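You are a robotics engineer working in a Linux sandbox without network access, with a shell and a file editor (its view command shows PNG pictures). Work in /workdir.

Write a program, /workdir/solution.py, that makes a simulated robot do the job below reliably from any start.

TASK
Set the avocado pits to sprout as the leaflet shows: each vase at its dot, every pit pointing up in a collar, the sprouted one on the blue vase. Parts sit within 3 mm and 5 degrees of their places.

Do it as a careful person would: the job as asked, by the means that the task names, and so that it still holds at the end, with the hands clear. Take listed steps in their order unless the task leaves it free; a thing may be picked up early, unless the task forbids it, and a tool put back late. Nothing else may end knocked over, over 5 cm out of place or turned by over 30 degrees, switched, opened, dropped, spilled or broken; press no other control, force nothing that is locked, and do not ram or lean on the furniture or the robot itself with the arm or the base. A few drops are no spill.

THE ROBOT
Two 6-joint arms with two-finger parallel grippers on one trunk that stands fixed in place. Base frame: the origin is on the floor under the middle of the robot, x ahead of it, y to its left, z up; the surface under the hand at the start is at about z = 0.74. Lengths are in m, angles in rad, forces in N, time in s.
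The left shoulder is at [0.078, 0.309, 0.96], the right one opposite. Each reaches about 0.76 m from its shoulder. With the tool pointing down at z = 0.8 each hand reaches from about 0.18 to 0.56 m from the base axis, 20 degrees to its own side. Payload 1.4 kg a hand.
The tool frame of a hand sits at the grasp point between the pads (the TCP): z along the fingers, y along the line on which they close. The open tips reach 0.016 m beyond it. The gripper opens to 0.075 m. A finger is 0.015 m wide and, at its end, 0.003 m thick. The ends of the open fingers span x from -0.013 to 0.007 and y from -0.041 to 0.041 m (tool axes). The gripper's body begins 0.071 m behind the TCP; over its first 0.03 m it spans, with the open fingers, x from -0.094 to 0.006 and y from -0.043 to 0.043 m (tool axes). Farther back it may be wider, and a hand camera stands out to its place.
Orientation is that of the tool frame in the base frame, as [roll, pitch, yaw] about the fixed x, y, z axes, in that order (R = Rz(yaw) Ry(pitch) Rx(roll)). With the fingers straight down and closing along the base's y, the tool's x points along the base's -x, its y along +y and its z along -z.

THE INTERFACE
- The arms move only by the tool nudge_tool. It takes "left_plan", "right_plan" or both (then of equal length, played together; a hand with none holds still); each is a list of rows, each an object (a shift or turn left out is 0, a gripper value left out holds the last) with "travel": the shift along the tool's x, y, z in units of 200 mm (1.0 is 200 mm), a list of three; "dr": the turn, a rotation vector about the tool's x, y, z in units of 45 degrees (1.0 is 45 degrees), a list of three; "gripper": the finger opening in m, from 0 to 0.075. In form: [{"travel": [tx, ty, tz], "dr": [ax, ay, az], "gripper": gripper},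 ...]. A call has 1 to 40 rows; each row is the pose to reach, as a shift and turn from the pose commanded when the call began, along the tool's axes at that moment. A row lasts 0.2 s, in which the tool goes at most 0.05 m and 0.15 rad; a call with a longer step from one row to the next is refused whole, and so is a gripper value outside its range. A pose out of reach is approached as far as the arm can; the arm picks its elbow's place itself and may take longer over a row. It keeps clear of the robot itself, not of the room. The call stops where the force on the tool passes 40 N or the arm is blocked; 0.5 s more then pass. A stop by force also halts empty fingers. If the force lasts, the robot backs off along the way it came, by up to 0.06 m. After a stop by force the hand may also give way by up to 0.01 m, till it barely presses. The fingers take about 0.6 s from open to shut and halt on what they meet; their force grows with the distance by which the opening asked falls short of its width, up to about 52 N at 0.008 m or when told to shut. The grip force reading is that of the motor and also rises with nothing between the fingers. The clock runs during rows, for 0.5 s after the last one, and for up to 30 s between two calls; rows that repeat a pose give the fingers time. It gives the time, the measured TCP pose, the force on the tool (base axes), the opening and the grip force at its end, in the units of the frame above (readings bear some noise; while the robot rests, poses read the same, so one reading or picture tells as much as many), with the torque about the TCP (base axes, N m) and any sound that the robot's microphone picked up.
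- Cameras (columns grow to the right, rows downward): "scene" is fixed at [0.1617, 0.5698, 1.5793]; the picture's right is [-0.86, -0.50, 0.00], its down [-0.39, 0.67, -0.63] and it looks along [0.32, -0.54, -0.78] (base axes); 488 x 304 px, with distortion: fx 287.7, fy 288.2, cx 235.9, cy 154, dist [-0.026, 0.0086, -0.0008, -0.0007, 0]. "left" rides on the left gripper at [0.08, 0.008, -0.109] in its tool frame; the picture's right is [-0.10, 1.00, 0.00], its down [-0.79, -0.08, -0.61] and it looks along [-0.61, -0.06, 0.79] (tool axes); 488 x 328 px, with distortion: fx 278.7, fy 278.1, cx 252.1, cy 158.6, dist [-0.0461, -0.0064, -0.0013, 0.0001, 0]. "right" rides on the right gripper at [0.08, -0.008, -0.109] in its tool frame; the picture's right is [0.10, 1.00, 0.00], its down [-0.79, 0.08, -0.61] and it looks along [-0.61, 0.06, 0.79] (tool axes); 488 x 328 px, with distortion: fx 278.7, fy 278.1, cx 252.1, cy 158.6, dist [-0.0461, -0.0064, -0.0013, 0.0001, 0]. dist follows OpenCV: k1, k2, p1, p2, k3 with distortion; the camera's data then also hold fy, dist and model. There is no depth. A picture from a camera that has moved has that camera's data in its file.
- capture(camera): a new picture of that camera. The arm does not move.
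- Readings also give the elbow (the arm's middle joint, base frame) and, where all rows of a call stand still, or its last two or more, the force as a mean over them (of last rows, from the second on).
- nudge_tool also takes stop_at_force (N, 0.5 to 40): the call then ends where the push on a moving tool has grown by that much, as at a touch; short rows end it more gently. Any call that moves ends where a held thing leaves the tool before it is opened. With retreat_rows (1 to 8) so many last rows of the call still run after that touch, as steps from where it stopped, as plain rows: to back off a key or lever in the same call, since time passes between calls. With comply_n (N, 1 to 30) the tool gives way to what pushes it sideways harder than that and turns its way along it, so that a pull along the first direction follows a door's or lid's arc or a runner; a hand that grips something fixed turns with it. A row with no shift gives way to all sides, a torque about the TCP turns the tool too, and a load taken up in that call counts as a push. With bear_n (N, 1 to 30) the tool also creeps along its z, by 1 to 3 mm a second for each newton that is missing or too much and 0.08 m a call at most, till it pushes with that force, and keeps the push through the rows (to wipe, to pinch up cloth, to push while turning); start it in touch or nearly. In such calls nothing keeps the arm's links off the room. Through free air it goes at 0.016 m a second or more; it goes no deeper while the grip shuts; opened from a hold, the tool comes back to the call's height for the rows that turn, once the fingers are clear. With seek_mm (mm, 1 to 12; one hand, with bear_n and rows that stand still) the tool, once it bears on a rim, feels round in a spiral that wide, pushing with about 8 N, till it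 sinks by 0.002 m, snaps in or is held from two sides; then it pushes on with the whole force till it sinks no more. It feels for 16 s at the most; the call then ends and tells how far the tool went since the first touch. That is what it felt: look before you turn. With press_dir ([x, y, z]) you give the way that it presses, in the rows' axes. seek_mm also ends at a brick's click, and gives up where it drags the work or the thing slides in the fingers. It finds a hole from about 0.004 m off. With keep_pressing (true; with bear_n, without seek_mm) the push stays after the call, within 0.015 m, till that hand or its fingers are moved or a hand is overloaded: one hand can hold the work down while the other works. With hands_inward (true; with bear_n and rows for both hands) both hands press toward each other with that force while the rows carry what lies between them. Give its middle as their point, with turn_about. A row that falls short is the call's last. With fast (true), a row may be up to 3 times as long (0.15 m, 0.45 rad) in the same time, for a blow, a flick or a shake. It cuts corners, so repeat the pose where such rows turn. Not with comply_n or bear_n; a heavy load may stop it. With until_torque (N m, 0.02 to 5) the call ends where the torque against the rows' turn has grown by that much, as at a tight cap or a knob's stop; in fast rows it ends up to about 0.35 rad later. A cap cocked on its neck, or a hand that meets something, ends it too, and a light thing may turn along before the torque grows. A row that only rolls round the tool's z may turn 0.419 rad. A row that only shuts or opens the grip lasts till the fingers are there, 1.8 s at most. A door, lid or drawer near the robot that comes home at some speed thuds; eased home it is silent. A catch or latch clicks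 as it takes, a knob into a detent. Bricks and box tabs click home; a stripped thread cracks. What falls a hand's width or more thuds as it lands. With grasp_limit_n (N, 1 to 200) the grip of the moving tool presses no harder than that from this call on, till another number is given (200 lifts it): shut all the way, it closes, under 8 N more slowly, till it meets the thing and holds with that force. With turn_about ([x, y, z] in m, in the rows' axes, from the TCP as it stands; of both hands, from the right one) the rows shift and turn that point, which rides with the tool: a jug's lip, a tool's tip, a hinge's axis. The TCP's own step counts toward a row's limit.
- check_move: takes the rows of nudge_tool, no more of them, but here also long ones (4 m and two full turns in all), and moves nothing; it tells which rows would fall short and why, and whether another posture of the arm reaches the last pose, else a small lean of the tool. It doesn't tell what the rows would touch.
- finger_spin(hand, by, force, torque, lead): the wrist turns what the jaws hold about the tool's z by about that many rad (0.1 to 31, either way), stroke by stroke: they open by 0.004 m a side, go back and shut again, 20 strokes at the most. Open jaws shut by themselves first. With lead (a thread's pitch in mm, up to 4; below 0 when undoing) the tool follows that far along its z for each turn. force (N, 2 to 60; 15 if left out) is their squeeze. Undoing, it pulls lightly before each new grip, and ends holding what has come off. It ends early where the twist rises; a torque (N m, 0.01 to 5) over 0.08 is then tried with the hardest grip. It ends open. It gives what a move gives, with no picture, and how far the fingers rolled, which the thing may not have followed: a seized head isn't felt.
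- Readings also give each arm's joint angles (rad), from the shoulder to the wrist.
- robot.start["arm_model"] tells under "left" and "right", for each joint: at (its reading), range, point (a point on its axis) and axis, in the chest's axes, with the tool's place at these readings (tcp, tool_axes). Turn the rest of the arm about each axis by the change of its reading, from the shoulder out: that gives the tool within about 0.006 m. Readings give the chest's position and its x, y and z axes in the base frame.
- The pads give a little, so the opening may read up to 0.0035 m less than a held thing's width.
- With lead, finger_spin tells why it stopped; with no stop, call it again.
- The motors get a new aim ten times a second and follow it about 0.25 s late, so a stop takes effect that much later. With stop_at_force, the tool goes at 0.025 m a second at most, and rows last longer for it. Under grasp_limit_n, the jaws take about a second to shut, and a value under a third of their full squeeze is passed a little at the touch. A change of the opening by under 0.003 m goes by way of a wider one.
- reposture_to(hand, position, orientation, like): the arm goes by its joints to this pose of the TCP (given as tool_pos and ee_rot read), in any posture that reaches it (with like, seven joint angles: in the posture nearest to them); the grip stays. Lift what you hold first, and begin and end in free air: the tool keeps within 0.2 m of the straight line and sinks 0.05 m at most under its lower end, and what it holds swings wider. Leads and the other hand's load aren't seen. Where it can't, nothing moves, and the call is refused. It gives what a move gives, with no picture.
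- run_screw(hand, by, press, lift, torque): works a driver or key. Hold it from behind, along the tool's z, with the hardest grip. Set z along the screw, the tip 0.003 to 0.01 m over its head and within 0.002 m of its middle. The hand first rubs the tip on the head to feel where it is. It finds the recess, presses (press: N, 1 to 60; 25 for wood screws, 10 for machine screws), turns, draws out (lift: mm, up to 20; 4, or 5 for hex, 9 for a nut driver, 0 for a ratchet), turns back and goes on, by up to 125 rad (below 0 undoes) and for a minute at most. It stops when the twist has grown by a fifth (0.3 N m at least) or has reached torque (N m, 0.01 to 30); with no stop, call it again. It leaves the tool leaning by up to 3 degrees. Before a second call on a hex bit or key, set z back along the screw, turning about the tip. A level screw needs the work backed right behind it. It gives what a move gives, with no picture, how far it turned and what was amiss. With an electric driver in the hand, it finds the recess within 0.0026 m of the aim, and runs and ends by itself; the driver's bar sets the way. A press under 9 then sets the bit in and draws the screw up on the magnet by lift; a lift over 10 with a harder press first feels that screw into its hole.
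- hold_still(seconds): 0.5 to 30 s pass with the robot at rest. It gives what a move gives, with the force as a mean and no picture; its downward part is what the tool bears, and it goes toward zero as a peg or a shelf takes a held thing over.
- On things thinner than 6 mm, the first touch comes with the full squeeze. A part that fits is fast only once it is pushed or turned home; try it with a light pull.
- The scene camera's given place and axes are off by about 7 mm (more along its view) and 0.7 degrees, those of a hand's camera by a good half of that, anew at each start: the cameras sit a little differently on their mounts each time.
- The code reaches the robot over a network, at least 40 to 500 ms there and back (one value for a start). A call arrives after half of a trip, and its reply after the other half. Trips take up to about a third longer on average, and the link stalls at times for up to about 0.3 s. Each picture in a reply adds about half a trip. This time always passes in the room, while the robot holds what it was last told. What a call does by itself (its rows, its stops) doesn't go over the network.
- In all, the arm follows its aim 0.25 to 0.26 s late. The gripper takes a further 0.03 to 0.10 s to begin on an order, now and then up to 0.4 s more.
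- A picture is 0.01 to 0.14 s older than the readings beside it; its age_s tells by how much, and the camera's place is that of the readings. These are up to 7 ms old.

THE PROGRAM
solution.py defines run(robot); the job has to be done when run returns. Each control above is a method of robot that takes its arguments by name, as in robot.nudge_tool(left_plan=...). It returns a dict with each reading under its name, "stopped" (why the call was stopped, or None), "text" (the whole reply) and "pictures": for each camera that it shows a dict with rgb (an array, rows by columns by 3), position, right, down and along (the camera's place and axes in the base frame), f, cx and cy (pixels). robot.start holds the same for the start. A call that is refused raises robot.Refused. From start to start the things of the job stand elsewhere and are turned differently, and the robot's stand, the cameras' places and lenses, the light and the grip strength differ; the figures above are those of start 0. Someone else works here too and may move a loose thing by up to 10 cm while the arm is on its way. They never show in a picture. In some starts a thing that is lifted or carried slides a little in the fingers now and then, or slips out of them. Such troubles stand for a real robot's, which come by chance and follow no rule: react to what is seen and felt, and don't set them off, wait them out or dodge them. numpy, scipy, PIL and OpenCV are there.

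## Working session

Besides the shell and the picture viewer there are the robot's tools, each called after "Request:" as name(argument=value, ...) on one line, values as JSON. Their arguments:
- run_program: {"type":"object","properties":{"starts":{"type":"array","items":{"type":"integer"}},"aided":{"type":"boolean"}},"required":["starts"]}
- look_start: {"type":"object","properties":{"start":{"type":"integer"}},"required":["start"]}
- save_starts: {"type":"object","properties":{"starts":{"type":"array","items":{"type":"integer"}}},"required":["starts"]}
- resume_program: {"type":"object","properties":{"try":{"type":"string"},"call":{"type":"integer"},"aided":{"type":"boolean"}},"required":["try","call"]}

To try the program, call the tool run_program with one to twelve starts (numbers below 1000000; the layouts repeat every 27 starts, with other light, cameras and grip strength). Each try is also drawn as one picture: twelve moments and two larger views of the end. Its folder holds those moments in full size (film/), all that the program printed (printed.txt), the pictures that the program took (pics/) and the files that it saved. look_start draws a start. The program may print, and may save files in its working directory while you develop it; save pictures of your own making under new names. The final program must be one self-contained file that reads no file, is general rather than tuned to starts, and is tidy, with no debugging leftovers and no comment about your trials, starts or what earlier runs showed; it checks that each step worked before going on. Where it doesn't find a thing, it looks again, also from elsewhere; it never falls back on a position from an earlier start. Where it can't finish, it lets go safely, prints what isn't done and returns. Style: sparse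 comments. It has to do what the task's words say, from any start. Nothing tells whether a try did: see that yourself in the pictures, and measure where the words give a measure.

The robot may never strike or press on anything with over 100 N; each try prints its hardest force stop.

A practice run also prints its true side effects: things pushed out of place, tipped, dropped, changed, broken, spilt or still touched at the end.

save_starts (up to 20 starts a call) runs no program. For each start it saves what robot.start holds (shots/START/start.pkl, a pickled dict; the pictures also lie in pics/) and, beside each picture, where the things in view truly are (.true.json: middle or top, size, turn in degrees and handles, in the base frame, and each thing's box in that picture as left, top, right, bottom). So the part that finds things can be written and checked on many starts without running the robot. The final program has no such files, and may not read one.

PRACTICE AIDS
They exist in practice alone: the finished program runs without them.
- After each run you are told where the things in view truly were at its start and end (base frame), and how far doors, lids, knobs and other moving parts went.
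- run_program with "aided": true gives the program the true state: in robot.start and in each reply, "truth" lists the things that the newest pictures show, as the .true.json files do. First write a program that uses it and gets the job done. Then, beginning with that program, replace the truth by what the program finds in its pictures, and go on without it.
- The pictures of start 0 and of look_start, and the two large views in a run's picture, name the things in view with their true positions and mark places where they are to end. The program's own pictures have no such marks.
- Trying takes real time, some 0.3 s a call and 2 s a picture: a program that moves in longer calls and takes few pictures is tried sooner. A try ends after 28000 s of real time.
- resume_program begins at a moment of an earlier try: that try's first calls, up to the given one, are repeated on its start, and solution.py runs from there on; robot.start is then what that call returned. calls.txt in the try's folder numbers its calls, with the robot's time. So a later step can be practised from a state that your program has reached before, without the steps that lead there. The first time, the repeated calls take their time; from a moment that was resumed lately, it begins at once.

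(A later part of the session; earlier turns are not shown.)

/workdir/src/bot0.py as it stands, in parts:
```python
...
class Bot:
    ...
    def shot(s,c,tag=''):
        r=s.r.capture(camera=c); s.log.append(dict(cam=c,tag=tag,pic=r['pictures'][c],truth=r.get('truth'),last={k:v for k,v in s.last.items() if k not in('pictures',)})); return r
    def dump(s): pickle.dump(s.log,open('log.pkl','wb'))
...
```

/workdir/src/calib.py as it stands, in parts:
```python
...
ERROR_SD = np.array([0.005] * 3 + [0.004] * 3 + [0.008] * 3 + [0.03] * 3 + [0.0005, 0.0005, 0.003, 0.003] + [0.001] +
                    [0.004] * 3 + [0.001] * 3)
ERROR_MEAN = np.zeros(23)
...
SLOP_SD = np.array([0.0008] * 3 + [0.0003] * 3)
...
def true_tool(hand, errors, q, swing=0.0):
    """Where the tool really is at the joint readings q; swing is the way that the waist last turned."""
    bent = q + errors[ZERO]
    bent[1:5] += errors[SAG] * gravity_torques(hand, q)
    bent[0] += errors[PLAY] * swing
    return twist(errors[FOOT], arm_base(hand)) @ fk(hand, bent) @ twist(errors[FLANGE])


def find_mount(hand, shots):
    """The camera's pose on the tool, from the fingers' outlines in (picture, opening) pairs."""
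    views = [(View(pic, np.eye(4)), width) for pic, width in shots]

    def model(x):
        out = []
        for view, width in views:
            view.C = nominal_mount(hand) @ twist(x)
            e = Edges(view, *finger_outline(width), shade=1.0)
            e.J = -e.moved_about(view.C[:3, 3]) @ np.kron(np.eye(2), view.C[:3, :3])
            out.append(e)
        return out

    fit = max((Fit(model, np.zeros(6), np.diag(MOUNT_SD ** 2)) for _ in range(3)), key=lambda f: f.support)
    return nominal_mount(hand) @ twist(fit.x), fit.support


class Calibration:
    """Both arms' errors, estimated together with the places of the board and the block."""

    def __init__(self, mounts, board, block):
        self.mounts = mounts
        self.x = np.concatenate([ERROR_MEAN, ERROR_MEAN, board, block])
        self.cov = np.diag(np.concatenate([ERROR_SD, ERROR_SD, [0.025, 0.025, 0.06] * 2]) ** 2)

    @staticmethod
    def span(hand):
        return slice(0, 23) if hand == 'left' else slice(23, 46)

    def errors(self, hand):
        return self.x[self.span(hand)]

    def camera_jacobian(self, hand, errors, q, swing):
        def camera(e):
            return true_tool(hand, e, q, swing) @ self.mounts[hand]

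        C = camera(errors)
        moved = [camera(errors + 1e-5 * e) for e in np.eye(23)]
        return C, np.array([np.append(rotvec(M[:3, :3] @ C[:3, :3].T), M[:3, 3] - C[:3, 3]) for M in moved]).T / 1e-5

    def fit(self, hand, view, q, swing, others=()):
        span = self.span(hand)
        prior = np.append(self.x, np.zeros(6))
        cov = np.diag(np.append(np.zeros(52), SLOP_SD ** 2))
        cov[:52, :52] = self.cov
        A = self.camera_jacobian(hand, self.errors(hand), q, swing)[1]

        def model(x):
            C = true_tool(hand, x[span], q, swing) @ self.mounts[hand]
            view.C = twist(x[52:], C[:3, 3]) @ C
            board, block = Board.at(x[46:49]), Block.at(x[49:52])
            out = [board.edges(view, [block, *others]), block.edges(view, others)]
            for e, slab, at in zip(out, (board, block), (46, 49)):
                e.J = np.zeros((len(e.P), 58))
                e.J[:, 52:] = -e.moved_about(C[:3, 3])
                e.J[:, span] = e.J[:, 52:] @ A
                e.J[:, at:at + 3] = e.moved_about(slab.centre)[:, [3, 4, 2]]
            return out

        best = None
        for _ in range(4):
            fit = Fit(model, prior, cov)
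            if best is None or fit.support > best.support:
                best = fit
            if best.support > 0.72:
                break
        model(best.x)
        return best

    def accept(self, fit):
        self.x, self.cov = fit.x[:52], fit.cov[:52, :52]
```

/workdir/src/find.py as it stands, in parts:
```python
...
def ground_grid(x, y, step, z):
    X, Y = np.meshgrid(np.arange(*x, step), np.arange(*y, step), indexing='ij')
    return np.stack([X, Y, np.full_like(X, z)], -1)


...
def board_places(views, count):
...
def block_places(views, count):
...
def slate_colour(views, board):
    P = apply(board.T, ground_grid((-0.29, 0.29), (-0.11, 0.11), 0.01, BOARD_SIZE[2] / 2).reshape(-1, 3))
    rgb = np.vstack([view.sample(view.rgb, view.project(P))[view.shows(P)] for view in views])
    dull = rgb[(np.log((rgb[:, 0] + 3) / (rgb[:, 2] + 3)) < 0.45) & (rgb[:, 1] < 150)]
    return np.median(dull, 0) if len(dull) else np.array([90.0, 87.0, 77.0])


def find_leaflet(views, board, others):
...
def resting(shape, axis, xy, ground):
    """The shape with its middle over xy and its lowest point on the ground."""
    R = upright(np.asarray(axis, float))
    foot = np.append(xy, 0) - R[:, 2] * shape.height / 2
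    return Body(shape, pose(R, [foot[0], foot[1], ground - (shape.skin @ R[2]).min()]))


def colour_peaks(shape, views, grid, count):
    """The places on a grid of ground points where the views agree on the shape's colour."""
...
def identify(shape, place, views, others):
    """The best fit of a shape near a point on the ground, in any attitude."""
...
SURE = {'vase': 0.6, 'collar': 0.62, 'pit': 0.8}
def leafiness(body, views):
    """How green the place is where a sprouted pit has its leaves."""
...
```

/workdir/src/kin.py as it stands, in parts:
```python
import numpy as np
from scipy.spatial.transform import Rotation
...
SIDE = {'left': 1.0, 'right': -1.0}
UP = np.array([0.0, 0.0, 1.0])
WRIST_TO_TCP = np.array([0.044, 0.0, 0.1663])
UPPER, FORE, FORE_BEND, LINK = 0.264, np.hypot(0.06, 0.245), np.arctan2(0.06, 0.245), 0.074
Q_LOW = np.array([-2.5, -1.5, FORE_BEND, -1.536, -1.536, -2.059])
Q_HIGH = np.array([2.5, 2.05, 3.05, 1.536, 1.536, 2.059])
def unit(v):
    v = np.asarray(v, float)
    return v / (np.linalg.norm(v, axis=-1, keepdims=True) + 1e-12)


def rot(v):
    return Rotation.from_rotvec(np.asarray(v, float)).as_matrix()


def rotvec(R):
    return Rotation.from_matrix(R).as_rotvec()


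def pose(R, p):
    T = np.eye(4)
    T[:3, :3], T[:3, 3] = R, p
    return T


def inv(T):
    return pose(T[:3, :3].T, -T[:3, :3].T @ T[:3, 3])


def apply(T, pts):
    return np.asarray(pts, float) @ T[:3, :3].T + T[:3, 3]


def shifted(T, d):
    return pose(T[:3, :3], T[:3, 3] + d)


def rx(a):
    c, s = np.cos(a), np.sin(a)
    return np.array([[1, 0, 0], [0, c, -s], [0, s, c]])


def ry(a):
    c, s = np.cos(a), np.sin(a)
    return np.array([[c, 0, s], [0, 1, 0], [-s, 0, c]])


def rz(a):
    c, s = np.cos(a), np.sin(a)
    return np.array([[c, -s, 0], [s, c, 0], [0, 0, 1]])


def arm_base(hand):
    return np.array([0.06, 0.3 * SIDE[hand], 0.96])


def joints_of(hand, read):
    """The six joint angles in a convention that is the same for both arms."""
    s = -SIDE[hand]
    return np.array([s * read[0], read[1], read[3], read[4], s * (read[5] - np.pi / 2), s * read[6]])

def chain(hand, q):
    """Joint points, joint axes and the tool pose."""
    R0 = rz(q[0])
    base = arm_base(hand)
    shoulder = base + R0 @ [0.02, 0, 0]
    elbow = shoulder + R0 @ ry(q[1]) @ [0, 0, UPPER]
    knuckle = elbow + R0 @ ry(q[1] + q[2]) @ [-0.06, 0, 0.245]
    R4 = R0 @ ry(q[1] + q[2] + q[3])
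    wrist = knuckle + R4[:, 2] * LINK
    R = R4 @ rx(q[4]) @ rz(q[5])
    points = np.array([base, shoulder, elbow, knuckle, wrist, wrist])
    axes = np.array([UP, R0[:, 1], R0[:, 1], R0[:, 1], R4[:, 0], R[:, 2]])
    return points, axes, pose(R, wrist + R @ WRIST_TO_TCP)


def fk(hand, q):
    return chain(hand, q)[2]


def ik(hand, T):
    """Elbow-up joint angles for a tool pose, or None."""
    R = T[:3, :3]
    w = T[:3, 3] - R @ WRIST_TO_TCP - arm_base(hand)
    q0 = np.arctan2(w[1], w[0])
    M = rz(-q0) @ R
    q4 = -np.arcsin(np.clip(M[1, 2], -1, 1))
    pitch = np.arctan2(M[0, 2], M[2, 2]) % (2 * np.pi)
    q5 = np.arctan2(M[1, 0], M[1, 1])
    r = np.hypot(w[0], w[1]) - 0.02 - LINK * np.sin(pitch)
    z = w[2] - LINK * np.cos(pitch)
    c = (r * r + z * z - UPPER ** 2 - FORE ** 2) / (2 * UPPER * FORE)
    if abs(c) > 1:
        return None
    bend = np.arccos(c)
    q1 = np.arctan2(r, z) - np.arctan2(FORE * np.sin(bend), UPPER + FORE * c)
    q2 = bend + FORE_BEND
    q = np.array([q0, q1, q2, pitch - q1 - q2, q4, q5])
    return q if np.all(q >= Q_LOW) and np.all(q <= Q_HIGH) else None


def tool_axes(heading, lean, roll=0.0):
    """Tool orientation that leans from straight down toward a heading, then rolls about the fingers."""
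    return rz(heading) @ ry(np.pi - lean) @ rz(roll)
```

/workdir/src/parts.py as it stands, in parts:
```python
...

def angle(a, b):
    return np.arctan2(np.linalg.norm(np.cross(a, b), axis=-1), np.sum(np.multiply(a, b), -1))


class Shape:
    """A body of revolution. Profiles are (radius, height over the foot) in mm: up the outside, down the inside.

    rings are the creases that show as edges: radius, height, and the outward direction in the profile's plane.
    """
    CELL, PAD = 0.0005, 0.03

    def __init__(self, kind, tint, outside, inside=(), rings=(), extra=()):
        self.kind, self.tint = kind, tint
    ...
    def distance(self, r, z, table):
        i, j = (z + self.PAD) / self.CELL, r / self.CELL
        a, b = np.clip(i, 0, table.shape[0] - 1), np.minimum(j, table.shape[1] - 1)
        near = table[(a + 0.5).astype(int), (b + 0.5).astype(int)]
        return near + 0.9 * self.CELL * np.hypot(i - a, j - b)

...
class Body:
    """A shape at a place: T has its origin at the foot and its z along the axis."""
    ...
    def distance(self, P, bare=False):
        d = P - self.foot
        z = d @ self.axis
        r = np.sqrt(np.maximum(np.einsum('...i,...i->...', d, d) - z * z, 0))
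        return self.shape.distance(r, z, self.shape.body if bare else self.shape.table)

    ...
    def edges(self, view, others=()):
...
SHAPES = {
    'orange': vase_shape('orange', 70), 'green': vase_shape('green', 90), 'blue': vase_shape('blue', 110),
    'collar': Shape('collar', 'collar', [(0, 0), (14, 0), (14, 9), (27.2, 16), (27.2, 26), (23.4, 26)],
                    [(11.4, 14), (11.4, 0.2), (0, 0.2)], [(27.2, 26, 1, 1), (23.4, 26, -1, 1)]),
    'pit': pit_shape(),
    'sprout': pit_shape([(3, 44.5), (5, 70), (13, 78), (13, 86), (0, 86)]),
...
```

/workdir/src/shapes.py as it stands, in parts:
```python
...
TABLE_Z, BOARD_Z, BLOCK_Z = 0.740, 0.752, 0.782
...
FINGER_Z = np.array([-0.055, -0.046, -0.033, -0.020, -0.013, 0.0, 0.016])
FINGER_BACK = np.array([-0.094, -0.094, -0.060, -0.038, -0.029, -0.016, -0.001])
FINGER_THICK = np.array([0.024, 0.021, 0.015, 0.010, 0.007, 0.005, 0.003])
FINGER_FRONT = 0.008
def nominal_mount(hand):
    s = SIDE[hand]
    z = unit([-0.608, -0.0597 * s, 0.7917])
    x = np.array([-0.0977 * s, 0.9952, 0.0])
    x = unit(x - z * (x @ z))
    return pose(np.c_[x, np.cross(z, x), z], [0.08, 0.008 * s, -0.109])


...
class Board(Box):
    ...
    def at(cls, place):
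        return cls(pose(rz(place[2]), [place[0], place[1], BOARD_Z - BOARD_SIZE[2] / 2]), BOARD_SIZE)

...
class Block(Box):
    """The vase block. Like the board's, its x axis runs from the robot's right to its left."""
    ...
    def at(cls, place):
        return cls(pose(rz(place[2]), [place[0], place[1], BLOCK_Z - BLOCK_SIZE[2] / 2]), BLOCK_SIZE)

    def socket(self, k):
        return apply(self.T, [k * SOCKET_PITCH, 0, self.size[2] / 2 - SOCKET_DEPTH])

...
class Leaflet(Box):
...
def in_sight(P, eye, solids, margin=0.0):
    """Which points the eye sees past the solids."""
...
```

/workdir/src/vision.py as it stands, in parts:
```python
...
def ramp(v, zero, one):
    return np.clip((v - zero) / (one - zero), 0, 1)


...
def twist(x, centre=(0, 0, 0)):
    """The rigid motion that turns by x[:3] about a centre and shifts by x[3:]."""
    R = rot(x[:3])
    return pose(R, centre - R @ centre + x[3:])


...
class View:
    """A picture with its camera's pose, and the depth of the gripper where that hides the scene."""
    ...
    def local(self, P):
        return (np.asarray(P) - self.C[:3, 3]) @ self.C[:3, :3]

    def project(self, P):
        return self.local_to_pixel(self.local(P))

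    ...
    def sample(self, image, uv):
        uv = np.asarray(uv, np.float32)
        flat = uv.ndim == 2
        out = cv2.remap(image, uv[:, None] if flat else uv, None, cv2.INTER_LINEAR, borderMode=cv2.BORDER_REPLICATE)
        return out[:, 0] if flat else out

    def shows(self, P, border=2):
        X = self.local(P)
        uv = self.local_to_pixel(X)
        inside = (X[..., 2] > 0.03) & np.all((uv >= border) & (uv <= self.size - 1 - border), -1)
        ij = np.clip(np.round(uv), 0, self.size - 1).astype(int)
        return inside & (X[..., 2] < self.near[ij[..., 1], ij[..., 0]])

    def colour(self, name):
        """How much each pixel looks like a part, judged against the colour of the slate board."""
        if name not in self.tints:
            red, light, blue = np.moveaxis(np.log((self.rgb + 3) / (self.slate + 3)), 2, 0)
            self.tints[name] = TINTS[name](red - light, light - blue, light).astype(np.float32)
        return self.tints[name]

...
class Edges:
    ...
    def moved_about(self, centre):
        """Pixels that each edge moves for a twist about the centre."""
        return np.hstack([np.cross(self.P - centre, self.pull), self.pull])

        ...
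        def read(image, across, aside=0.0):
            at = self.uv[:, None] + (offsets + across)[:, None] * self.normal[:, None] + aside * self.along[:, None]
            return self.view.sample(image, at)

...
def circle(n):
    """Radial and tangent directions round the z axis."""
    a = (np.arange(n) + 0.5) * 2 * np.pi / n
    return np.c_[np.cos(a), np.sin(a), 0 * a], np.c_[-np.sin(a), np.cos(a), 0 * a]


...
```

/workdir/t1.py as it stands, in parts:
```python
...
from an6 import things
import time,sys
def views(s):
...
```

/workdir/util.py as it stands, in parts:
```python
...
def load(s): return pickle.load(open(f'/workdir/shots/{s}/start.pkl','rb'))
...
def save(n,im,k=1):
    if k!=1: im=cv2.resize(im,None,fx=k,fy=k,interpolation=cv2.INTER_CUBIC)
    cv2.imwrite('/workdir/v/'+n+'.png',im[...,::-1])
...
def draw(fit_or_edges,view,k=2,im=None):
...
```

View /workdir/v/a.png

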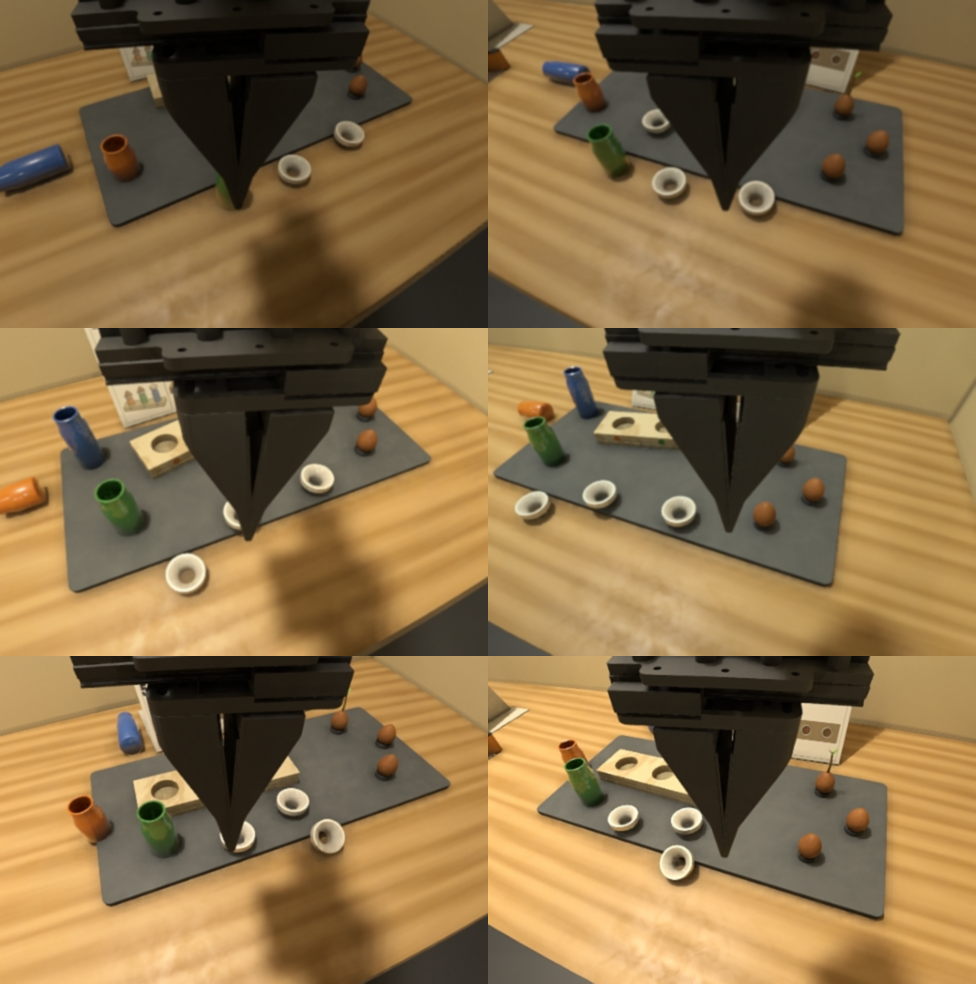

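```bash
cd /workdir; python - <<'E'
s=open('src/kin.py').read()
i=s.index('def pose('); j=s.index('def arm_base')
s=s[:i]+'''def pose(R, p):
    T = np.zeros(np.broadcast_shapes(np.shape(R)[:-2], np.shape(p)[:-1]) + (4, 4))
    T[..., :3, :3], T[..., :3, 3], T[..., 3, 3] = R, p, 1
    return T


def inv(T):
    return pose(T[:3, :3].T, -T[:3, :3].T @ T[:3, 3])


def apply(T, pts):
    return np.asarray(pts, float) @ T[:3, :3].T + T[:3, 3]


def shifted(T, d):
    return pose(T[..., :3, :3], T[..., :3, 3] + d)


def turn_about(k, a):
    i, j = (k + 1) % 3, (k + 2) % 3
    R = np.zeros(np.shape(a) + (3, 3))
    R[..., k, k], R[..., i, i], R[..., j, j], R[..., j, i], R[..., i, j] = 1, np.cos(a), np.cos(a), np.sin(a), -np.sin(a)
    return R


rx, ry, rz = [partial(turn_about, k) for k in range(3)]


def angle(a, b):
    return np.arctan2(np.linalg.norm(np.cross(a, b), axis=-1), np.sum(np.multiply(a, b), -1))


def between(A, B, n):
    """n poses on the straight way from A to B, ending at B."""
    t = np.arange(1, n + 1)[:, None] / n
    return pose(A[:3, :3] @ rot(t * rotvec(A[:3, :3].T @ B[:3, :3])), A[:3, 3] + t * (B[:3, 3] - A[:3, 3]))


def gap(A, B):
    """The shift and the turn from one pose to another."""
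    return np.linalg.norm(B[:3, 3] - A[:3, 3]), np.linalg.norm(rotvec(A[:3, :3].T @ B[:3, :3]))


'''+s[j:]
s=s.replace("import numpy as np","from functools import partial\nimport numpy as np")
i=s.index('def chain('); j=s.index('def tool_axes')
s=s[:i]+'''def chain(hand, q):
    """Joint points, joint axes and the tool pose; q may be a stack of postures."""
    q0, q1, q2, q3, q4, q5 = np.moveaxis(q, -1, 0)
    R0 = rz(q0)
    base = arm_base(hand) + 0 * R0[..., 0]
    shoulder = base + 0.02 * R0[..., 0]
    elbow = shoulder + R0 @ ry(q1) @ [0, 0, UPPER]
    knuckle = elbow + R0 @ ry(q1 + q2) @ [-0.06, 0, 0.245]
    R4 = R0 @ ry(q1 + q2 + q3)
    wrist = knuckle + R4[..., 2] * LINK
    R = R4 @ rx(q4) @ rz(q5)
    points = np.stack([base, shoulder, elbow, knuckle, wrist, wrist], -2)
    axes = np.stack([R0[..., 2], R0[..., 1], R0[..., 1], R0[..., 1], R4[..., 0], R[..., 2]], -2)
    return points, axes, pose(R, wrist + R @ WRIST_TO_TCP)


def fk(hand, q):
    return chain(hand, q)[2]


def postures(hand, T):
    """Elbow-up joint angles for a stack of tool poses, and how far each lies inside the joints' ranges."""
    R = T[..., :3, :3]
    x, y, z = np.moveaxis(T[..., :3, 3] - R @ WRIST_TO_TCP - arm_base(hand), -1, 0)
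    q0 = np.arctan2(y, x)
    M = rz(-q0) @ R
    q4 = -np.arcsin(np.clip(M[..., 1, 2], -1, 1))
    pitch = np.arctan2(M[..., 0, 2], M[..., 2, 2]) % (2 * np.pi)
    q5 = np.arctan2(M[..., 1, 0], M[..., 1, 1])
    r, z = np.hypot(x, y) - 0.02 - LINK * np.sin(pitch), z - LINK * np.cos(pitch)
    c = np.clip((r * r + z * z - UPPER ** 2 - FORE ** 2) / (2 * UPPER * FORE), -1, 1)
    bend = np.arccos(c)
    q1 = np.arctan2(r, z) - np.arctan2(FORE * np.sin(bend), UPPER + FORE * c)
    q2 = bend + FORE_BEND
    q = np.stack([q0, q1, q2, pitch - q1 - q2, q4, q5], -1)
    return q, np.minimum(q - Q_LOW, Q_HIGH - q)


def ik(hand, T):
    q, room = postures(hand, T)
    return q if room.min() > 1e-6 else None


'''+s[j:]
open('src/kin.py','w').write(s)
s=open('src/parts.py').read()
i=s.index('def angle('); j=s.index('class Shape')
open('src/parts.py','w').write(s[:i]+s[j:])
s=open('src/calib.py').read()
i=s.index('class Calibration')
s=s[:i]+'''class Calibration:
    """Both arms' errors, estimated together with the places of the board and the block."""
    BOARD, BLOCK = slice(46, 49), slice(49, 52)

    def __init__(self, mounts, board):
        self.mounts, self.with_block = mounts, False
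        self.x = np.concatenate([ERROR_MEAN, ERROR_MEAN, board, board])
        self.cov = np.diag(np.concatenate([ERROR_SD, ERROR_SD, [0.025, 0.025, 0.06], [0.005, 0.005, 0.03]]) ** 2)

    board = property(lambda self: Board.at(self.x[self.BOARD]))
    block = property(lambda self: Block.at(self.x[self.BLOCK]))

    @staticmethod
    def span(hand):
        return slice(0, 23) if hand == 'left' else slice(23, 46)

    def errors(self, hand):
        return self.x[self.span(hand)]

    def add_block(self, place):
        self.x[self.BLOCK], self.with_block = place, True
        self.cov[:49, :49] *= 4

    def camera(self, view, errors):
        return true_tool(view.hand, errors, view.q, view.swing) @ self.mounts[view.hand]

    def fit(self, view, others=()):
        span = self.span(view.hand)
        prior = np.append(self.x, np.zeros(6))
        cov = np.diag(np.append(np.zeros(52), SLOP_SD ** 2))
        cov[:52, :52] = self.cov
        C, *moved = [self.camera(view, self.x[span] + 1e-5 * e) for e in np.eye(24, 23, -1)]
        A = np.array([np.append(rotvec(M[:3, :3] @ C[:3, :3].T), M[:3, 3] - C[:3, 3]) for M in moved]).T / 1e-5

        def model(x):
            C = self.camera(view, x[span])
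            view.C = twist(x[52:], C[:3, 3]) @ C
            slabs = [Board.at(x[self.BOARD]), Block.at(x[self.BLOCK])][:1 + self.with_block]
            out = [slab.edges(view, [*slabs[k + 1:], *others]) for k, slab in enumerate(slabs)]
            for e, slab, own in zip(out, slabs, (self.BOARD, self.BLOCK)):
                e.J = np.zeros((len(e.P), 58))
                e.J[:, 52:] = -e.moved_about(C[:3, 3])
                e.J[:, span] = e.J[:, 52:] @ A
                e.J[:, own] = e.moved_about(slab.centre)[:, [3, 4, 2]]
            return out

        best = None
        for _ in range(4):
            fit = Fit(model, prior, cov)
            if best is None or fit.support > best.support:
                best = fit
            if best.support > 0.72:
                break
        model(best.x)
        return best

    def learn(self, views, others=()):
        """Takes in each view that fits, and gives how well they fit."""
        supports = []
        for view in views:
            fit = self.fit(view, others)
            supports.append(fit.support)
            if fit.support > 0.5:
                self.x, self.cov = fit.x[:52], fit.cov[:52, :52]
        for view in views:
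            view.C = self.camera(view, self.errors(view.hand))
        return np.array(supports)
'''
s=s.replace('''def find_mount(hand, shots):
    """The camera's pose on the tool, from the fingers' outlines in (picture, opening) pairs."""
    views = [(View(pic, np.eye(4)), width) for pic, width in shots]
''','''def find_mount(hand, shots):
    """The camera's pose on the tool, from the fingers' outlines in its views."""
    views = [(View(shot.pic, np.eye(4)), shot.width) for shot in shots]
''')
open('src/calib.py','w').write(s)
E
cat > src/plan.py <<'E'
from find import *

JOINT_MARGIN = np.array([0.1, 0.1, 0.38, 0.1, 0.1, 0.1])
TRAVEL_ROOM = 0.015


def lattice(xs, ys, zs):
    return np.stack(np.meshgrid(xs, ys, zs), -1).reshape(-1, 3)


def finger_points():
    P = []
    for z in (0.016, 0.01, 0.003, -0.005, -0.013, -0.022, -0.033, -0.044, -0.055):
        back, thick = np.interp(z, FINGER_Z, FINGER_BACK), np.interp(z, FINGER_Z, FINGER_THICK)
        P.append(lattice(np.linspace(back, FINGER_FRONT, int((FINGER_FRONT - back) / 0.02) + 2), [0, thick], [z]))
    return np.vstack(P)


FINGER = finger_points()
PALM = np.vstack([lattice(np.linspace(-0.105, 0.006, 8), np.linspace(-0.05, 0.05, 7), [-0.055]),
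                  lattice([-0.105, 0.006], np.linspace(-0.05, 0.05, 6), [-0.072, -0.09]),
                  lattice(np.linspace(-0.085, -0.015, 4), [-0.05, 0.05], [-0.072, -0.09])])
BULK = np.array([(-0.044, 0, -0.1, 0.033), (-0.044, 0, -0.13, 0.033), (-0.044, 0, -0.166, 0.04), (0, 0, -0.118, 0.012),
                 (0.02, 0, -0.118, 0.012), (0.04, 0, -0.118, 0.012), (0.06, 0, -0.118, 0.012), (0.085, 0.008, -0.118, 0.022)])


def clearance(hand, q, T, width, solids, held=None):
    """How far the arm, in each of a stack of postures with their tool poses, stays from the solids (0.06 at most)."""
    finger = FINGER + [0, width / 2, 0]
    fine = np.vstack([finger, finger * [1, -1, 1], PALM] + ([apply(held.T, held.shape.skin)] if held else []))
    points = np.vstack([fine, BULK[:, :3] * [1, SIDE[hand], 1]])
    joints = chain(hand, q)[0]
    links = joints[:, 3:4] + np.array([0, 0.25, 0.5])[:, None] * (joints[:, 2:3] - joints[:, 3:4])
    P = np.concatenate([points @ T[:, :3, :3].transpose(0, 2, 1) + T[:, None, :3, 3], links], 1)
    radius = np.concatenate([np.zeros(len(fine)), BULK[:, 3], [0.04, 0.035, 0.035]])
    room = np.minimum(P[..., 2] - radius - TABLE_Z, 0.06)
    low, high = P.min(1) - 0.1, P.max(1) + 0.1
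    for solid in solids:
        reach = np.abs(solid.T[:3, :3]) @ solid.size / 2 if isinstance(solid, Box) else solid.bound
        rows = np.flatnonzero(np.all((solid.centre + reach > low) & (solid.centre - reach < high), 1))
        i, j = np.nonzero(np.all(np.abs(P[rows] - solid.centre) < (reach + 0.06) + radius[:, None], 2))
        room[rows[i], j] = np.minimum(room[rows[i], j], solid.distance(P[rows[i], j]) - radius[j])
    return room


def reachable(hand, T):
    q, room = postures(hand, T)
    return q, np.all(room > JOINT_MARGIN, -1)


def strain(q):
    """How awkward postures are: near a joint's end, stretched out, or with the wrist turned far."""
    room = np.minimum(q - Q_LOW, Q_HIGH - q) - JOINT_MARGIN
    return np.sum(ramp(room, 0.3, 0.0) ** 2, -1) + 0.25 * q[..., 4] ** 2 + 0.15 * q[..., 5] ** 2
E
python - <<'E'
import sys; sys.path.insert(0,'/workdir/src')
from plan import *
import time
T=pose(tool_axes(RNG.uniform(-1,1,2000),RNG.uniform(0,1,2000)),[.5,.2,.85]); t=time.time(); q,ok=reachable('left',T); print(ok.mean(),np.abs(fk('left',q[ok])-T[ok]).max(),time.time()-t)
S=[Board.at([.5,0,1.57]),Block.at([.55,.05,1.57]),Leaflet.at([.7,0,1.57])]+[resting(SHAPES['green'],UP,[.4+.02*k,.3-.07*k],.752) for k in range(9)]
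t=time.time(); c=clearance('left',q[ok],T[ok],.07,S); print(c.shape,time.time()-t,c.min(1)[:5]); print({k:len(s.skin) for k,s in SHAPES.items()}); print(apply(S[2].T,[[.21,.15,.003],[.21,-.15,.003]]))
E
```

```text
1.0 6.661338147750939e-16 0.0023124217987060547
(2000, 247) 0.17814373970031738 [ 0.02688779  0.01725    -0.00744139  0.01373693  0.03117416]
{'orange': 278, 'green': 316, 'blue': 370, 'collar': 147, 'pit': 175, 'sprout': 213}
[[0.70416723 0.20999675 0.7469282 ]
 [0.85416718 0.2098773  1.00673582]]
```

```bash
cd /workdir; cat >> src/plan.py <<'E'


def way_is_free(hand, q, width, solids, held, room):
    return clearance(hand, q, fk(hand, q), width, solids, held).min() > room


def route(hand, start, goal, width, solids, held=None):
    """Tool poses to pass on a free way to the goal, the low and short ways first; None if there is none."""
    def lifted(T):
        stack = shifted(T, np.array([0, 0.03, 0.06, 0.1, 0.15, 0.22])[:, None] * UP)
        q, room = postures(hand, stack)
        return [q[0], *q[1:][np.all(room[1:] > JOINT_MARGIN / 2, 1)]]

    def length(way):
        return np.linalg.norm(np.diff(fk(hand, way)[:, :3, 3], axis=0), axis=1).sum() + 0.05 * np.abs(np.diff(way, axis=0)).sum()

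    ups, downs = lifted(start), lifted(goal)
    ends = np.array([ups[0], downs[0]])
    room = min(TRAVEL_ROOM, clearance(hand, ends, fk(hand, ends), width, solids, held).min() - 0.001)
    ways = [np.array([ups[0], up, down, downs[0]]) for up in ups for down in downs]
    for detours in range(2):
        for way in sorted(ways, key=length):
            q = np.vstack([np.linspace(a, b, int(length(np.array([a, b])) / 0.012) + 2) for a, b in zip(way[:-1], way[1:])])
            if way_is_free(hand, q[::4], width, solids, held, room) and way_is_free(hand, q, width, solids, held, room):
                return [fk(hand, b) for a, b in zip(way[:-1], way[1:]) if np.abs(b - a).max() > 1e-6]
        high = pose(tool_axes(RNG.uniform(-0.8, 0.8, 150), RNG.uniform(0, 1, 150)),
                    RNG.uniform([0.28, -0.3, 0.92], [0.55, 0.4, 1.12], (150, 3)))
        q, ok = reachable(hand, high)
        ways = [np.array([ups[0], ups[RNG.integers(len(ups))], via, downs[RNG.integers(len(downs))], downs[0]]) for via in q[ok]]
    return None


def vantage(hand, target, wish, width, solids, screens=()):
    """A free tool pose from which the hand's camera sees a point, near the wished azimuth, elevation, distance, roll."""
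    spread = np.linspace(0, 1.5, 500)[:, None] * RNG.standard_normal((500, 4))
    azimuth, elevation, distance, roll = (np.asarray(wish) + spread * [0.5, 0.3, 0.05, 0.5]).T
    sight = rz(azimuth) @ ry(elevation) @ [1.0, 0, 0]
    R = rot(sight * roll[:, None]) @ tool_axes(azimuth, np.pi / 2 - elevation - 0.42)
    eye = target - sight * distance[:, None]
    T = pose(R, eye - R @ nominal_mount(hand)[:3, 3])
    q, ok = reachable(hand, T)
    ok &= (distance > 0.15) & (elevation > 0.1)
    ok[ok] = clearance(hand, q[ok], T[ok], width, solids).min(1) > 0.025
    around = target + 0.02 * np.vstack([np.eye(3), -np.eye(3)[:2]])
    for k in np.argsort(np.sum(spread ** 2, 1) + 0.3 * strain(q)):
        if ok[k] and in_sight(around, eye[k], screens).all():
            return T[k]
    return None


class Grip:
    """How a kind of part is held: at which heights over its foot, by which point of the pads, and how hard."""

    def __init__(self, heights, pad, opening, release, force):
        self.heights, self.pad, self.opening, self.release, self.force = heights, np.array(pad), opening, release, force


def grip_for(shape):
    if shape.kind == 'vase':
        return Grip([shape.height - 0.032], [-0.001, 0, 0.001], 0.072, 0.062, 35)
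    if shape.kind == 'collar':
        return Grip([0.021], [0.001, 0, 0.005], OPEN, 0.068, 20)
    return Grip([0.018], [0.004, 0, 0.011], 0.058, 0.046, 15)


LEANS = np.radians(np.arange(-150, 151, 5.0))
HEADINGS = np.radians(np.arange(0, 360, 10.0))
LIFT = 0.05


def holds(body, solids, placing):
    """The best way for each hand to hold a body at each lean to its axis, as {(hand, lean): (cost, tool pose)}."""
    grip = grip_for(body.shape)
    lean, heading = [v.ravel() for v in np.meshgrid(np.arange(len(LEANS)), HEADINGS)]
    T = body.T @ pose(tool_axes(heading, LEANS[lean]), grip.heights[0] * UP) @ pose(np.eye(3), -grip.pad)
    sensible = (T[:, 2, 2] < -0.15) & (np.abs(T[:, 2, 1]) < 0.65)
    found = {}
    for hand in HANDS:
        q, ok = reachable(hand, T)
        k = np.flatnonzero(ok & sensible & reachable(hand, shifted(T, LIFT * UP))[1])
        if not len(k):
            continue
        room = clearance(hand, q[k], T[k], grip.release if placing else grip.opening, [body, *solids])
        room[:, :2 * len(FINGER)] += np.tile(np.where(FINGER[:, 2] > -0.035, 0.004, 0.0), 2)
        tips, rest = room[:, :2 * len(FINGER)].min(1), room[:, 2 * len(FINGER):].min(1)
        cost = (strain(q[k]) + 2 * ramp(tips, 0.01, 0.006) + 2 * ramp(rest, 0.02, 0.006) ** 2 + 3 * T[k, 2, 1] ** 2 +
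                1.5 * placing * (LEANS[lean[k]] - 0.7) ** 2)
        for i in np.argsort(cost):
            if min(tips[i], rest[i]) > 0.006:
                found.setdefault((hand, lean[k[i]]), (cost[i], T[k[i]]))
    return found


class Carry:
    """One pick and place: the tool's poses at both ends, and where the part lands."""

    def __init__(self, hand, pick, place, landing, cost):
        self.hand, self.pick, self.place, self.landing, self.cost = hand, pick, place, landing, cost


def best_carry(here, there, landing):
    keys = [key for key in here if key in there]
    if not keys:
        return None
    key = min(keys, key=lambda key: here[key][0] + there[key][0])
    return Carry(key[0], here[key][1], there[key][1], landing, here[key][0] + there[key][0])


def plan_carry(body, goal, solids, seat_solids, stopovers):
    """The first carry of the cheapest chain that takes a body to its goal, by way of stopovers if need be."""
    here, there = holds(body, solids, False), holds(goal, seat_solids, True)
    direct = best_carry(here, there, goal)
    if (direct and direct.cost < 5) or not here or not there:
        return direct
    stops = [(stop, holds(stop, solids, False)) for stop in stopovers()]
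    onward = [getattr(best_carry(options, there, goal), 'cost', np.inf) for _, options in stops]
    once = [(options, cost) for (_, options), cost in zip(stops, onward) if cost < np.inf]
    best, lowest = direct, direct.cost if direct else np.inf
    for (stop, options), rest in zip(stops, onward):
        first = best_carry(here, options, stop)
        if first:
            twice = [cost + 4 + getattr(best_carry(options, last, None), 'cost', np.inf) for last, cost in once]
            total = first.cost + 4 + min([rest, *twice])
            if total < lowest:
                best, lowest = first, total
    return best
E
cat > src/scene.py <<'E'
from plan import *

VASES = ('orange', 'green', 'blue')
# How high a part's foot sits over the foot of what carries it.
ON_STAND, COLLAR_SINK, PIT_IN_COLLAR = 0.0065, 0.0103, 0.011


class Part:
    def __init__(self, name):
        self.name, self.shape, self.body = name, SHAPES[name], None


class Scene:
    """What is known of the table: the fixtures, and each part's body where it was last seen."""

    def __init__(self, board):
        self.board, self.block, self.leaflet, self.stands = board, None, None, []
        self.parts = [Part(name) for name in (*VASES, 'collar', 'collar', 'collar', 'pit', 'pit', 'sprout')]
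        self.order = 1

    def things(self, *without):
        bodies = [part.body for part in self.parts if part not in without]
        return [thing for thing in (self.board, self.block, self.leaflet, *self.stands, *bodies)
                if thing and thing not in without]

    def zone(self, low, high):
        """A box by its bounds from the board's middle: to the left, toward the robot, and over the table."""
        low, high = np.array(low), np.array(high)
        return Box(self.board.T @ pose(np.eye(3), (low + high) / 2 - BOARD_SIZE[2] / 2 * UP), high - low)

    def obstacles(self, *without):
        """The things, and the surroundings that are not surveyed and so are given a wide berth."""
        beyond = [self.zone((0.56, -0.6, 0), (1.2, 0.3, 0.08)), self.zone((0.7, -0.6, 0), (1.2, 0.3, 0.3)),
                  self.zone((-0.9, -0.6, 0), (-0.57, 0.4, 0.8)), Box(pose(np.eye(3), [0, 0, 0.7]), [0.22, 0.4, 1.4])]
        if self.leaflet is None:
            beyond += [self.zone((-0.6, -0.6, 0), (0.6, -0.17, 0.28)), self.zone((-0.6, -0.2, 0), (0.6, 0.27, 0.13))]
        return self.things(*without) + beyond

    def ground(self, P):
        """The points of the table, board or block straight under some points."""
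        P = np.array(P, float)
        P[..., 2] = TABLE_Z
        for slab, top in ((self.board, BOARD_Z), (self.block, BLOCK_Z)):
            P[..., 2] = np.where(np.all(np.abs(slab.local(P)[..., :2]) < slab.size[:2] / 2, -1), top, P[..., 2])
        return P

    def search_grid(self):
        return self.ground(apply(self.board.T, ground_grid((-0.57, 0.56), (-0.34, 0.36), 0.005, 0)))

    def stopovers(self, part):
        """Poses at free, flat spots where a part may be put down to be taken anew."""
        shape = part.shape
        P = self.ground(apply(self.board.T, ground_grid((-0.45, 0.46), (-0.08, 0.23), 0.02, 0)).reshape(-1, 3))
        ring = self.ground(P[:, None] + (shape.height / 2 + 0.015) * circle(12)[0])
        flat = np.all(ring[..., 2] == P[:, None, 2], 1) & (P[:, 2] < BLOCK_Z)
        room = np.min([thing.distance(P + 0.025 * UP) for thing in self.things(part, self.board)], 0)
        reach = np.min([np.linalg.norm((P - arm_base(hand))[:, :2], axis=1) for hand in HANDS], 0)
        worth = np.minimum(room, 0.13) - 0.5 * np.abs(reach - 0.38) - 0.1 * np.linalg.norm(P - part.body.centre, axis=1)
        free, spots = flat & (room > shape.height / 2 + 0.025), []
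        while len(spots) < 3 and free.any():
            spots.append(P[np.argmax(np.where(free, worth, -np.inf))])
            free &= np.linalg.norm(P - spots[-1], axis=1) > 0.09
        lying = ry(part.body.tilt if shape.kind == 'pit' else np.pi / 2) @ UP
        axes = [UP] * (shape.kind != 'pit') + [rz(a) @ lying for a in HEADINGS[::3]] * (shape.kind != 'collar')
        return [resting(shape, axis, spot[:2], spot[2]) for spot in spots for axis in axes]

    def clashes(self, body, part):
        P = apply(body.T, body.shape.skin)
        return P[:, 2].min() < TABLE_Z - 0.005 or any(thing.distance(P).min() < -0.006 for thing in self.things(part))

    def find_parts(self, views):
        """Looks in some views for every part whose place is not known."""
        grid = self.search_grid()
        for name in (*VASES, 'collar', 'pit'):
            lost = [part for part in self.parts if part.body is None and part.shape.tint == name]
            if not lost:
                continue
            found = []
            for place in colour_peaks(SHAPES[name], views, grid, 8):
                others = self.things() + [fit.solid for fit in found if fit.merit > SURE[SHAPES[name].kind]]
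                if min(thing.distance(place + 0.022 * UP) for thing in others) < 0.008:
                    continue
                fit = identify(SHAPES[name], place, views, others)
                print('   ?', name, place, fit and (round(fit.support, 2), round(fit.fill, 2), round(np.degrees(fit.solid.tilt)), self.clashes(fit.solid, None)))  #dbg
                if fit and fit.merit > LIKELY[fit.solid.shape.kind] and not self.clashes(fit.solid, None):
                    found.append(fit)
                if sum(fit.merit > SURE[fit.solid.shape.kind] for fit in found) >= len(lost):
                    break
            for fit in sorted(found, key=lambda fit: -fit.merit):
                leafy = name == 'pit' and leafiness(fit.solid, views) > 0.25
                if name == 'pit': print('   leaf', leafiness(fit.solid, views))  #dbg
                part = next((part for part in lost if part.body is None and (part.name == 'sprout') == leafy), None)
                if part and not self.clashes(fit.solid, None):
                    part.body = Body(part.shape, fit.solid.T)

    def note_stands(self):
        for part in self.parts:
            body = part.body
            if body and body.shape.kind == 'pit' and body.tilt < 0.3 and abs(body.foot[2] - BOARD_Z - ON_STAND) < 0.005:
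                spot = np.append(body.foot[:2], BOARD_Z)
                if all(np.linalg.norm(stand.foot - spot) > 0.03 for stand in self.stands):
                    self.stands.append(Body(STAND, pose(np.eye(3), spot)))

    def dots(self, views, side):
        """How well the dots on a long face of the block show: +1 is the face toward the robot."""
        scores = []
        for k, name in zip((1, 0, -1), VASES):
            P = apply(self.block.T, lattice(side * k * SOCKET_PITCH + np.arange(-4, 5, 2) / 1000,
                                            [side * (BLOCK_SIZE[1] / 2 + 0.001)], np.arange(-4, 5, 2) / 1000))
            seen = [view.sample(view.colour(name), view.project(P)).mean() for view in views
                    if unit(view.C[:3, 3] - P[12]) @ self.block.T[:3, 1] * side > 0.3 and view.shows(P).all() and
                    in_sight(P, view.C[:3, 3], self.things(self.block), 0.003).all()]
            scores.append(np.median(seen) if seen else np.nan)
        return np.array(scores)

    def seat(self, name, level):
        """Where the vase of that name (level 0), its collar (1) or its pit (2) belongs, given what is under it."""
        if level == 0:
            return pose(np.eye(3), self.block.socket(self.order * (1 - VASES.index(name))))
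        under = self.seated(name, level - 1).body
        return pose(np.eye(3), under.foot + under.axis * (under.shape.height - COLLAR_SINK if level == 1 else PIT_IN_COLLAR))

    def candidates(self, name, level):
        wanted = (name, 'collar', 'sprout' if name == 'blue' else 'pit')[level]
        return [part for part in self.parts if part.name == wanted]

    def seated(self, name, level):
        """The part that is at that seat, be it askew."""
        if level and not self.seated(name, level - 1):
            return None
        seat = self.seat(name, level)[:3, 3]
        return next((part for part in self.candidates(name, level) if part.body and
                     np.linalg.norm(part.body.centre - seat - part.shape.height / 2 * UP) < 0.025), None)


LIKELY = {'vase': 0.35, 'collar': 0.4, 'pit': 0.55}
E
cat > t2.py <<'E'
from t1 import *
from scene import *
KEY={'orange':'orange','green':'green','blue':'blue','white':'collar','plain':'pit','sprouted':'sprout'}
def build(s):
    V,M,TR=views(s); t=time.time()
    for v in V: v.hand,v.swing=v.h,v.sw
    O=[v for v in V if v.tag=='over']; C=O+[v for v in V if v.tag=='cal']
    cal=Calibration(M,board_places(O,1)[0]); s1=cal.learn(C)
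    for h in HANDS:
        w=slate_colour([v for v in C if v.h==h],cal.board)
        for v in V:
            if v.h==h: v.slate=w
    ks=block_places(C,2); cal.add_block(ks[0]); s2=cal.learn(C)
    old=pickle.load(open(f'v/cal{s}.pkl','rb'))[0]
    print(s,'sup',np.sort(s1)[:4],np.sort(s2)[:4],(ks[0]-cal.x[49:])*[1e3,1e3,57],(cal.x[49:]-old.x[49:])*[1e3,1e3,57],'%.1fs'%(time.time()-t))
    for v in V: v.C=cal.camera(v,cal.errors(v.h))
    sc=Scene(cal.board); sc.block=cal.block; f=find_leaflet(C[2:8],sc.board,sc.things()); sc.leaflet=f.solid; print('  leaflet %.2f'%f.support,f.solid.centre*1e3,'%.1fs'%(time.time()-t))
    return sc,V,C,TR
def compare(sc,TR):
    blk=[t for t in TR if 'block' in t['name']][0]; W=sc.block.T@inv(Block.at([*blk['centre'][:2],np.radians(blk['yaw']%180)]).T); out=[]
    for t in TR:
        k=KEY.get(t['name'].split()[0])
        if not k: continue
        p=apply(W,t['centre'])-UP*.0205*(k=='sprout'); c=[x.body for x in sc.parts if x.name==k and x.body]
        if not c: out.append(k+' MISSING'); continue
        b=min(c,key=lambda b:np.linalg.norm(b.centre-p)); out.append('%s %.0fmm %.0f/%d'%(k[:3],np.linalg.norm(b.centre-p)*1e3,np.degrees(b.tilt),t['tilt']))
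    print('  ',out)
if __name__=='__main__':
  for s in map(int,sys.argv[1:]):
    sc,V,C,TR=build(s); t=time.time(); sc.find_parts(C); compare(sc,TR); sc.note_stands(); print('  dots',sc.dots(C,1),[t['yaw'] for t in TR if 'block' in t['name']],len(sc.stands),'%.1fs'%(time.time()-t))
    pickle.dump(sc,open(f'v/sc{s}.pkl','wb'))
E
python t2.py 0 16
```

```text
Traceback (most recent call last):
  File "/workdir/t2.py", line 30, in <module>
    sc,V,C,TR=build(s); t=time.time(); sc.find_parts(C); compare(sc,TR); sc.note_stands(); print('  dots',sc.dots(C,1),[t['yaw'] for t in TR if 'block' in t['name']],len(sc.stands),'%.1fs'%(time.time()-t))
              ~~~~~^^^
  File "/workdir/t2.py", line 5, in build
    V,M,TR=views(s); t=time.time()
           ~~~~~^^^
  File "/workdir/t1.py", line 7, in views
    for h in HANDS: M[h],sup=find_mount(h,[(l['pic'],l['last'][h+'_width']) for l in L if l['cam']==h and l['tag'] in('open','park','over')])
                             ~~~~~~~~~~^^^^^^^^^^^^^^^^^^^^^^^^^^^^^^^^^^^^^^^^^^^^^^^^^^^^^^^^^^^^^^^^^^^^^^^^^^^^^^^^^^^^^^^^^^^^^^^^^^^^^^
  File "/workdir/src/calib.py", line 30, in find_mount
    views = [(View(shot.pic, np.eye(4)), shot.width) for shot in shots]
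                   ^^^^^^^^
AttributeError: 'tuple' object has no attribute 'pic'
```

```bash
cd /workdir; sed -i "s/\[(l\['pic'\],l\['last'\]\[h+'_width'\]) for/[NS(pic=l['pic'],width=l['last'][h+'_width']) for/; s/^import time,sys/import time,sys\nfrom types import SimpleNamespace as NS/" t1.py; export OMP_NUM_THREADS=1 OPENBLAS_NUM_THREADS=1; python t2.py 0 16
```

```text
0 sup [0.22 0.27 0.39 0.45] [0.1  0.33 0.37 0.69] [0.32 2.55 0.28] [-2.26  7.28  1.01] 1.8s
  leaflet 0.45 [832.16 -39.63 874.93] 2.7s
   ? orange [0.51 0.24 0.75] (0.54, 0.6, 1, False)
   ? orange [ 0.66 -0.25  0.75] (0.24, 0.2, 102, False)
   ? orange [ 0.58 -0.32  0.75] (0.25, 0.17, 96, False)
   ? orange [ 0.5  -0.25  0.75] (0.17, 0.18, 94, False)
   ? orange [0.82 0.04 0.74] None
   ? orange [0.3  0.51 0.74] (0.33, 0.48, 2, False)
   ? orange [0.54 0.52 0.74] (0.21, 0.35, 66, False)
   ? green [0.39 0.1  0.74] (0.31, 0.69, 3, False)
   ? green [ 0.8  -0.01  0.74] (0.31, 0.33, 3, np.True_)
   ? green [0.35 0.01 0.74] (0.16, 0.35, 106, np.True_)
   ? blue [0.57 0.36 0.74] (0.76, 0.69, 90, False)
   ? collar [0.91 0.14 0.74] None
   ? collar [0.91 0.09 0.74] None
   ? collar [ 0.92 -0.24  0.74] None
   ? collar [ 0.91 -0.05  0.74] None
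   ? pit [ 0.66 -0.25  0.75] (0.73, 0.8, 1, False)
   ? pit [ 0.58 -0.32  0.75] (0.68, 0.74, 39, False)
   ? pit [ 0.5  -0.25  0.75] (0.67, 0.64, 2, False)
   leaf 0.6348275542259216
   leaf 0.0
   leaf 0.0
   ['ora 2mm 1/0', 'collar MISSING', 'pit 4mm 2/1', 'green MISSING', 'collar MISSING', 'pit 6mm 39/1', 'blu 6mm 90/90', 'collar MISSING', 'spr 0mm 1/1']
  dots [0. 0. 0.] [84.0] 2 13.0s
16 sup [0.67 0.7  0.76 0.78] [0.85 0.87 0.87 0.87] [-0.13 -0.18 -0.23] [ 0.14 -0.45 -0.03] 1.1s
  leaflet 0.93 [792.49 104.01 875.21] 1.9s
   ? orange [0.53 0.28 0.75] (0.56, 0.54, 5, False)
   ? orange [ 0.45 -0.2   0.75] (0.2, 0.16, 99, False)
   ? orange [ 0.61 -0.19  0.75] (0.15, 0.18, 44, False)
   ? orange [ 0.53 -0.26  0.75] (0.31, 0.13, 87, False)
   ? orange [0.41 0.57 0.74] (0.31, 0.81, 70, False)
   ? orange [0.26 0.56 0.74] (0.25, 0.57, 94, False)
   ? orange [0.34 0.56 0.74] (0.33, 0.6, 70, False)
   ? orange [0.5  0.57 0.74] (0.2, 0.43, 1, False)
   ? green [0.38 0.21 0.75] (0.59, 0.79, 0, False)
   ? green [0.75 0.13 0.74] (0.34, 0.32, 4, np.True_)
   ? green [0.77 0.27 0.74] None
   ? blue [0.7  0.31 0.74] (0.79, 0.75, 50, False)
   ? collar [0.83 0.3  0.74] None
   ? collar [0.84 0.25 0.74] None
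   ? collar [ 0.39 -0.11  0.75] (0.78, 0.51, 0, False)
   ? collar [0.85 0.1  0.74] None
   ? collar [0.84 0.15 0.74] None
   ? pit [ 0.45 -0.2   0.75] (0.9, 0.89, 3, False)
   ? pit [ 0.61 -0.19  0.75] (0.74, 0.79, 3, False)
   ? pit [ 0.53 -0.26  0.75] (0.8, 0.86, 6, False)
   ? pit [0.55 0.3  0.75] None
   ? pit [0.8  0.19 0.74] None
   leaf 0.0
   leaf 0.0
   leaf 0.9367078542709351
   ['ora 2mm 5/0', 'col 224mm 0/0', 'pit 1mm 3/1', 'gre 2mm 0/0', 'col 169mm 0/0', 'pit 3mm 6/1', 'blu 3mm 50/50', 'col 1mm 0/0', 'spr 1mm 3/1']
  dots [0.25 0.66 0.55] [-100.0] 3 11.5s
```

```bash
cd /workdir; cat > t3.py <<'E'
from t2 import *
s=int(sys.argv[1]); V,M,TR=views(s)
for v in V: v.hand,v.swing=v.h,v.sw
O=[v for v in V if v.tag=='over']; C=O+[v for v in V if v.tag=='cal']
b=board_places(O,1)[0]; cal=Calibration(M,b); ims=[]; old=pickle.load(open(f'v/cal{s}.pkl','rb'))[0]; print((b-old.x[46:49])*[1e3,1e3,57])
for v in C[:9]:
    f=cal.fit(v); im=draw(f,v,1); cv2.putText(im,'%s %.2f'%(v.h,f.support),(5,20),0,.6,(255,0,255)); ims.append(im)
    if f.support>.5: cal.x,cal.cov=f.x[:52],f.cov[:52,:52]
save('a',grid(ims,3))
E
python t3.py 0
```

```text
[-8.6  34.41  1.83]
```

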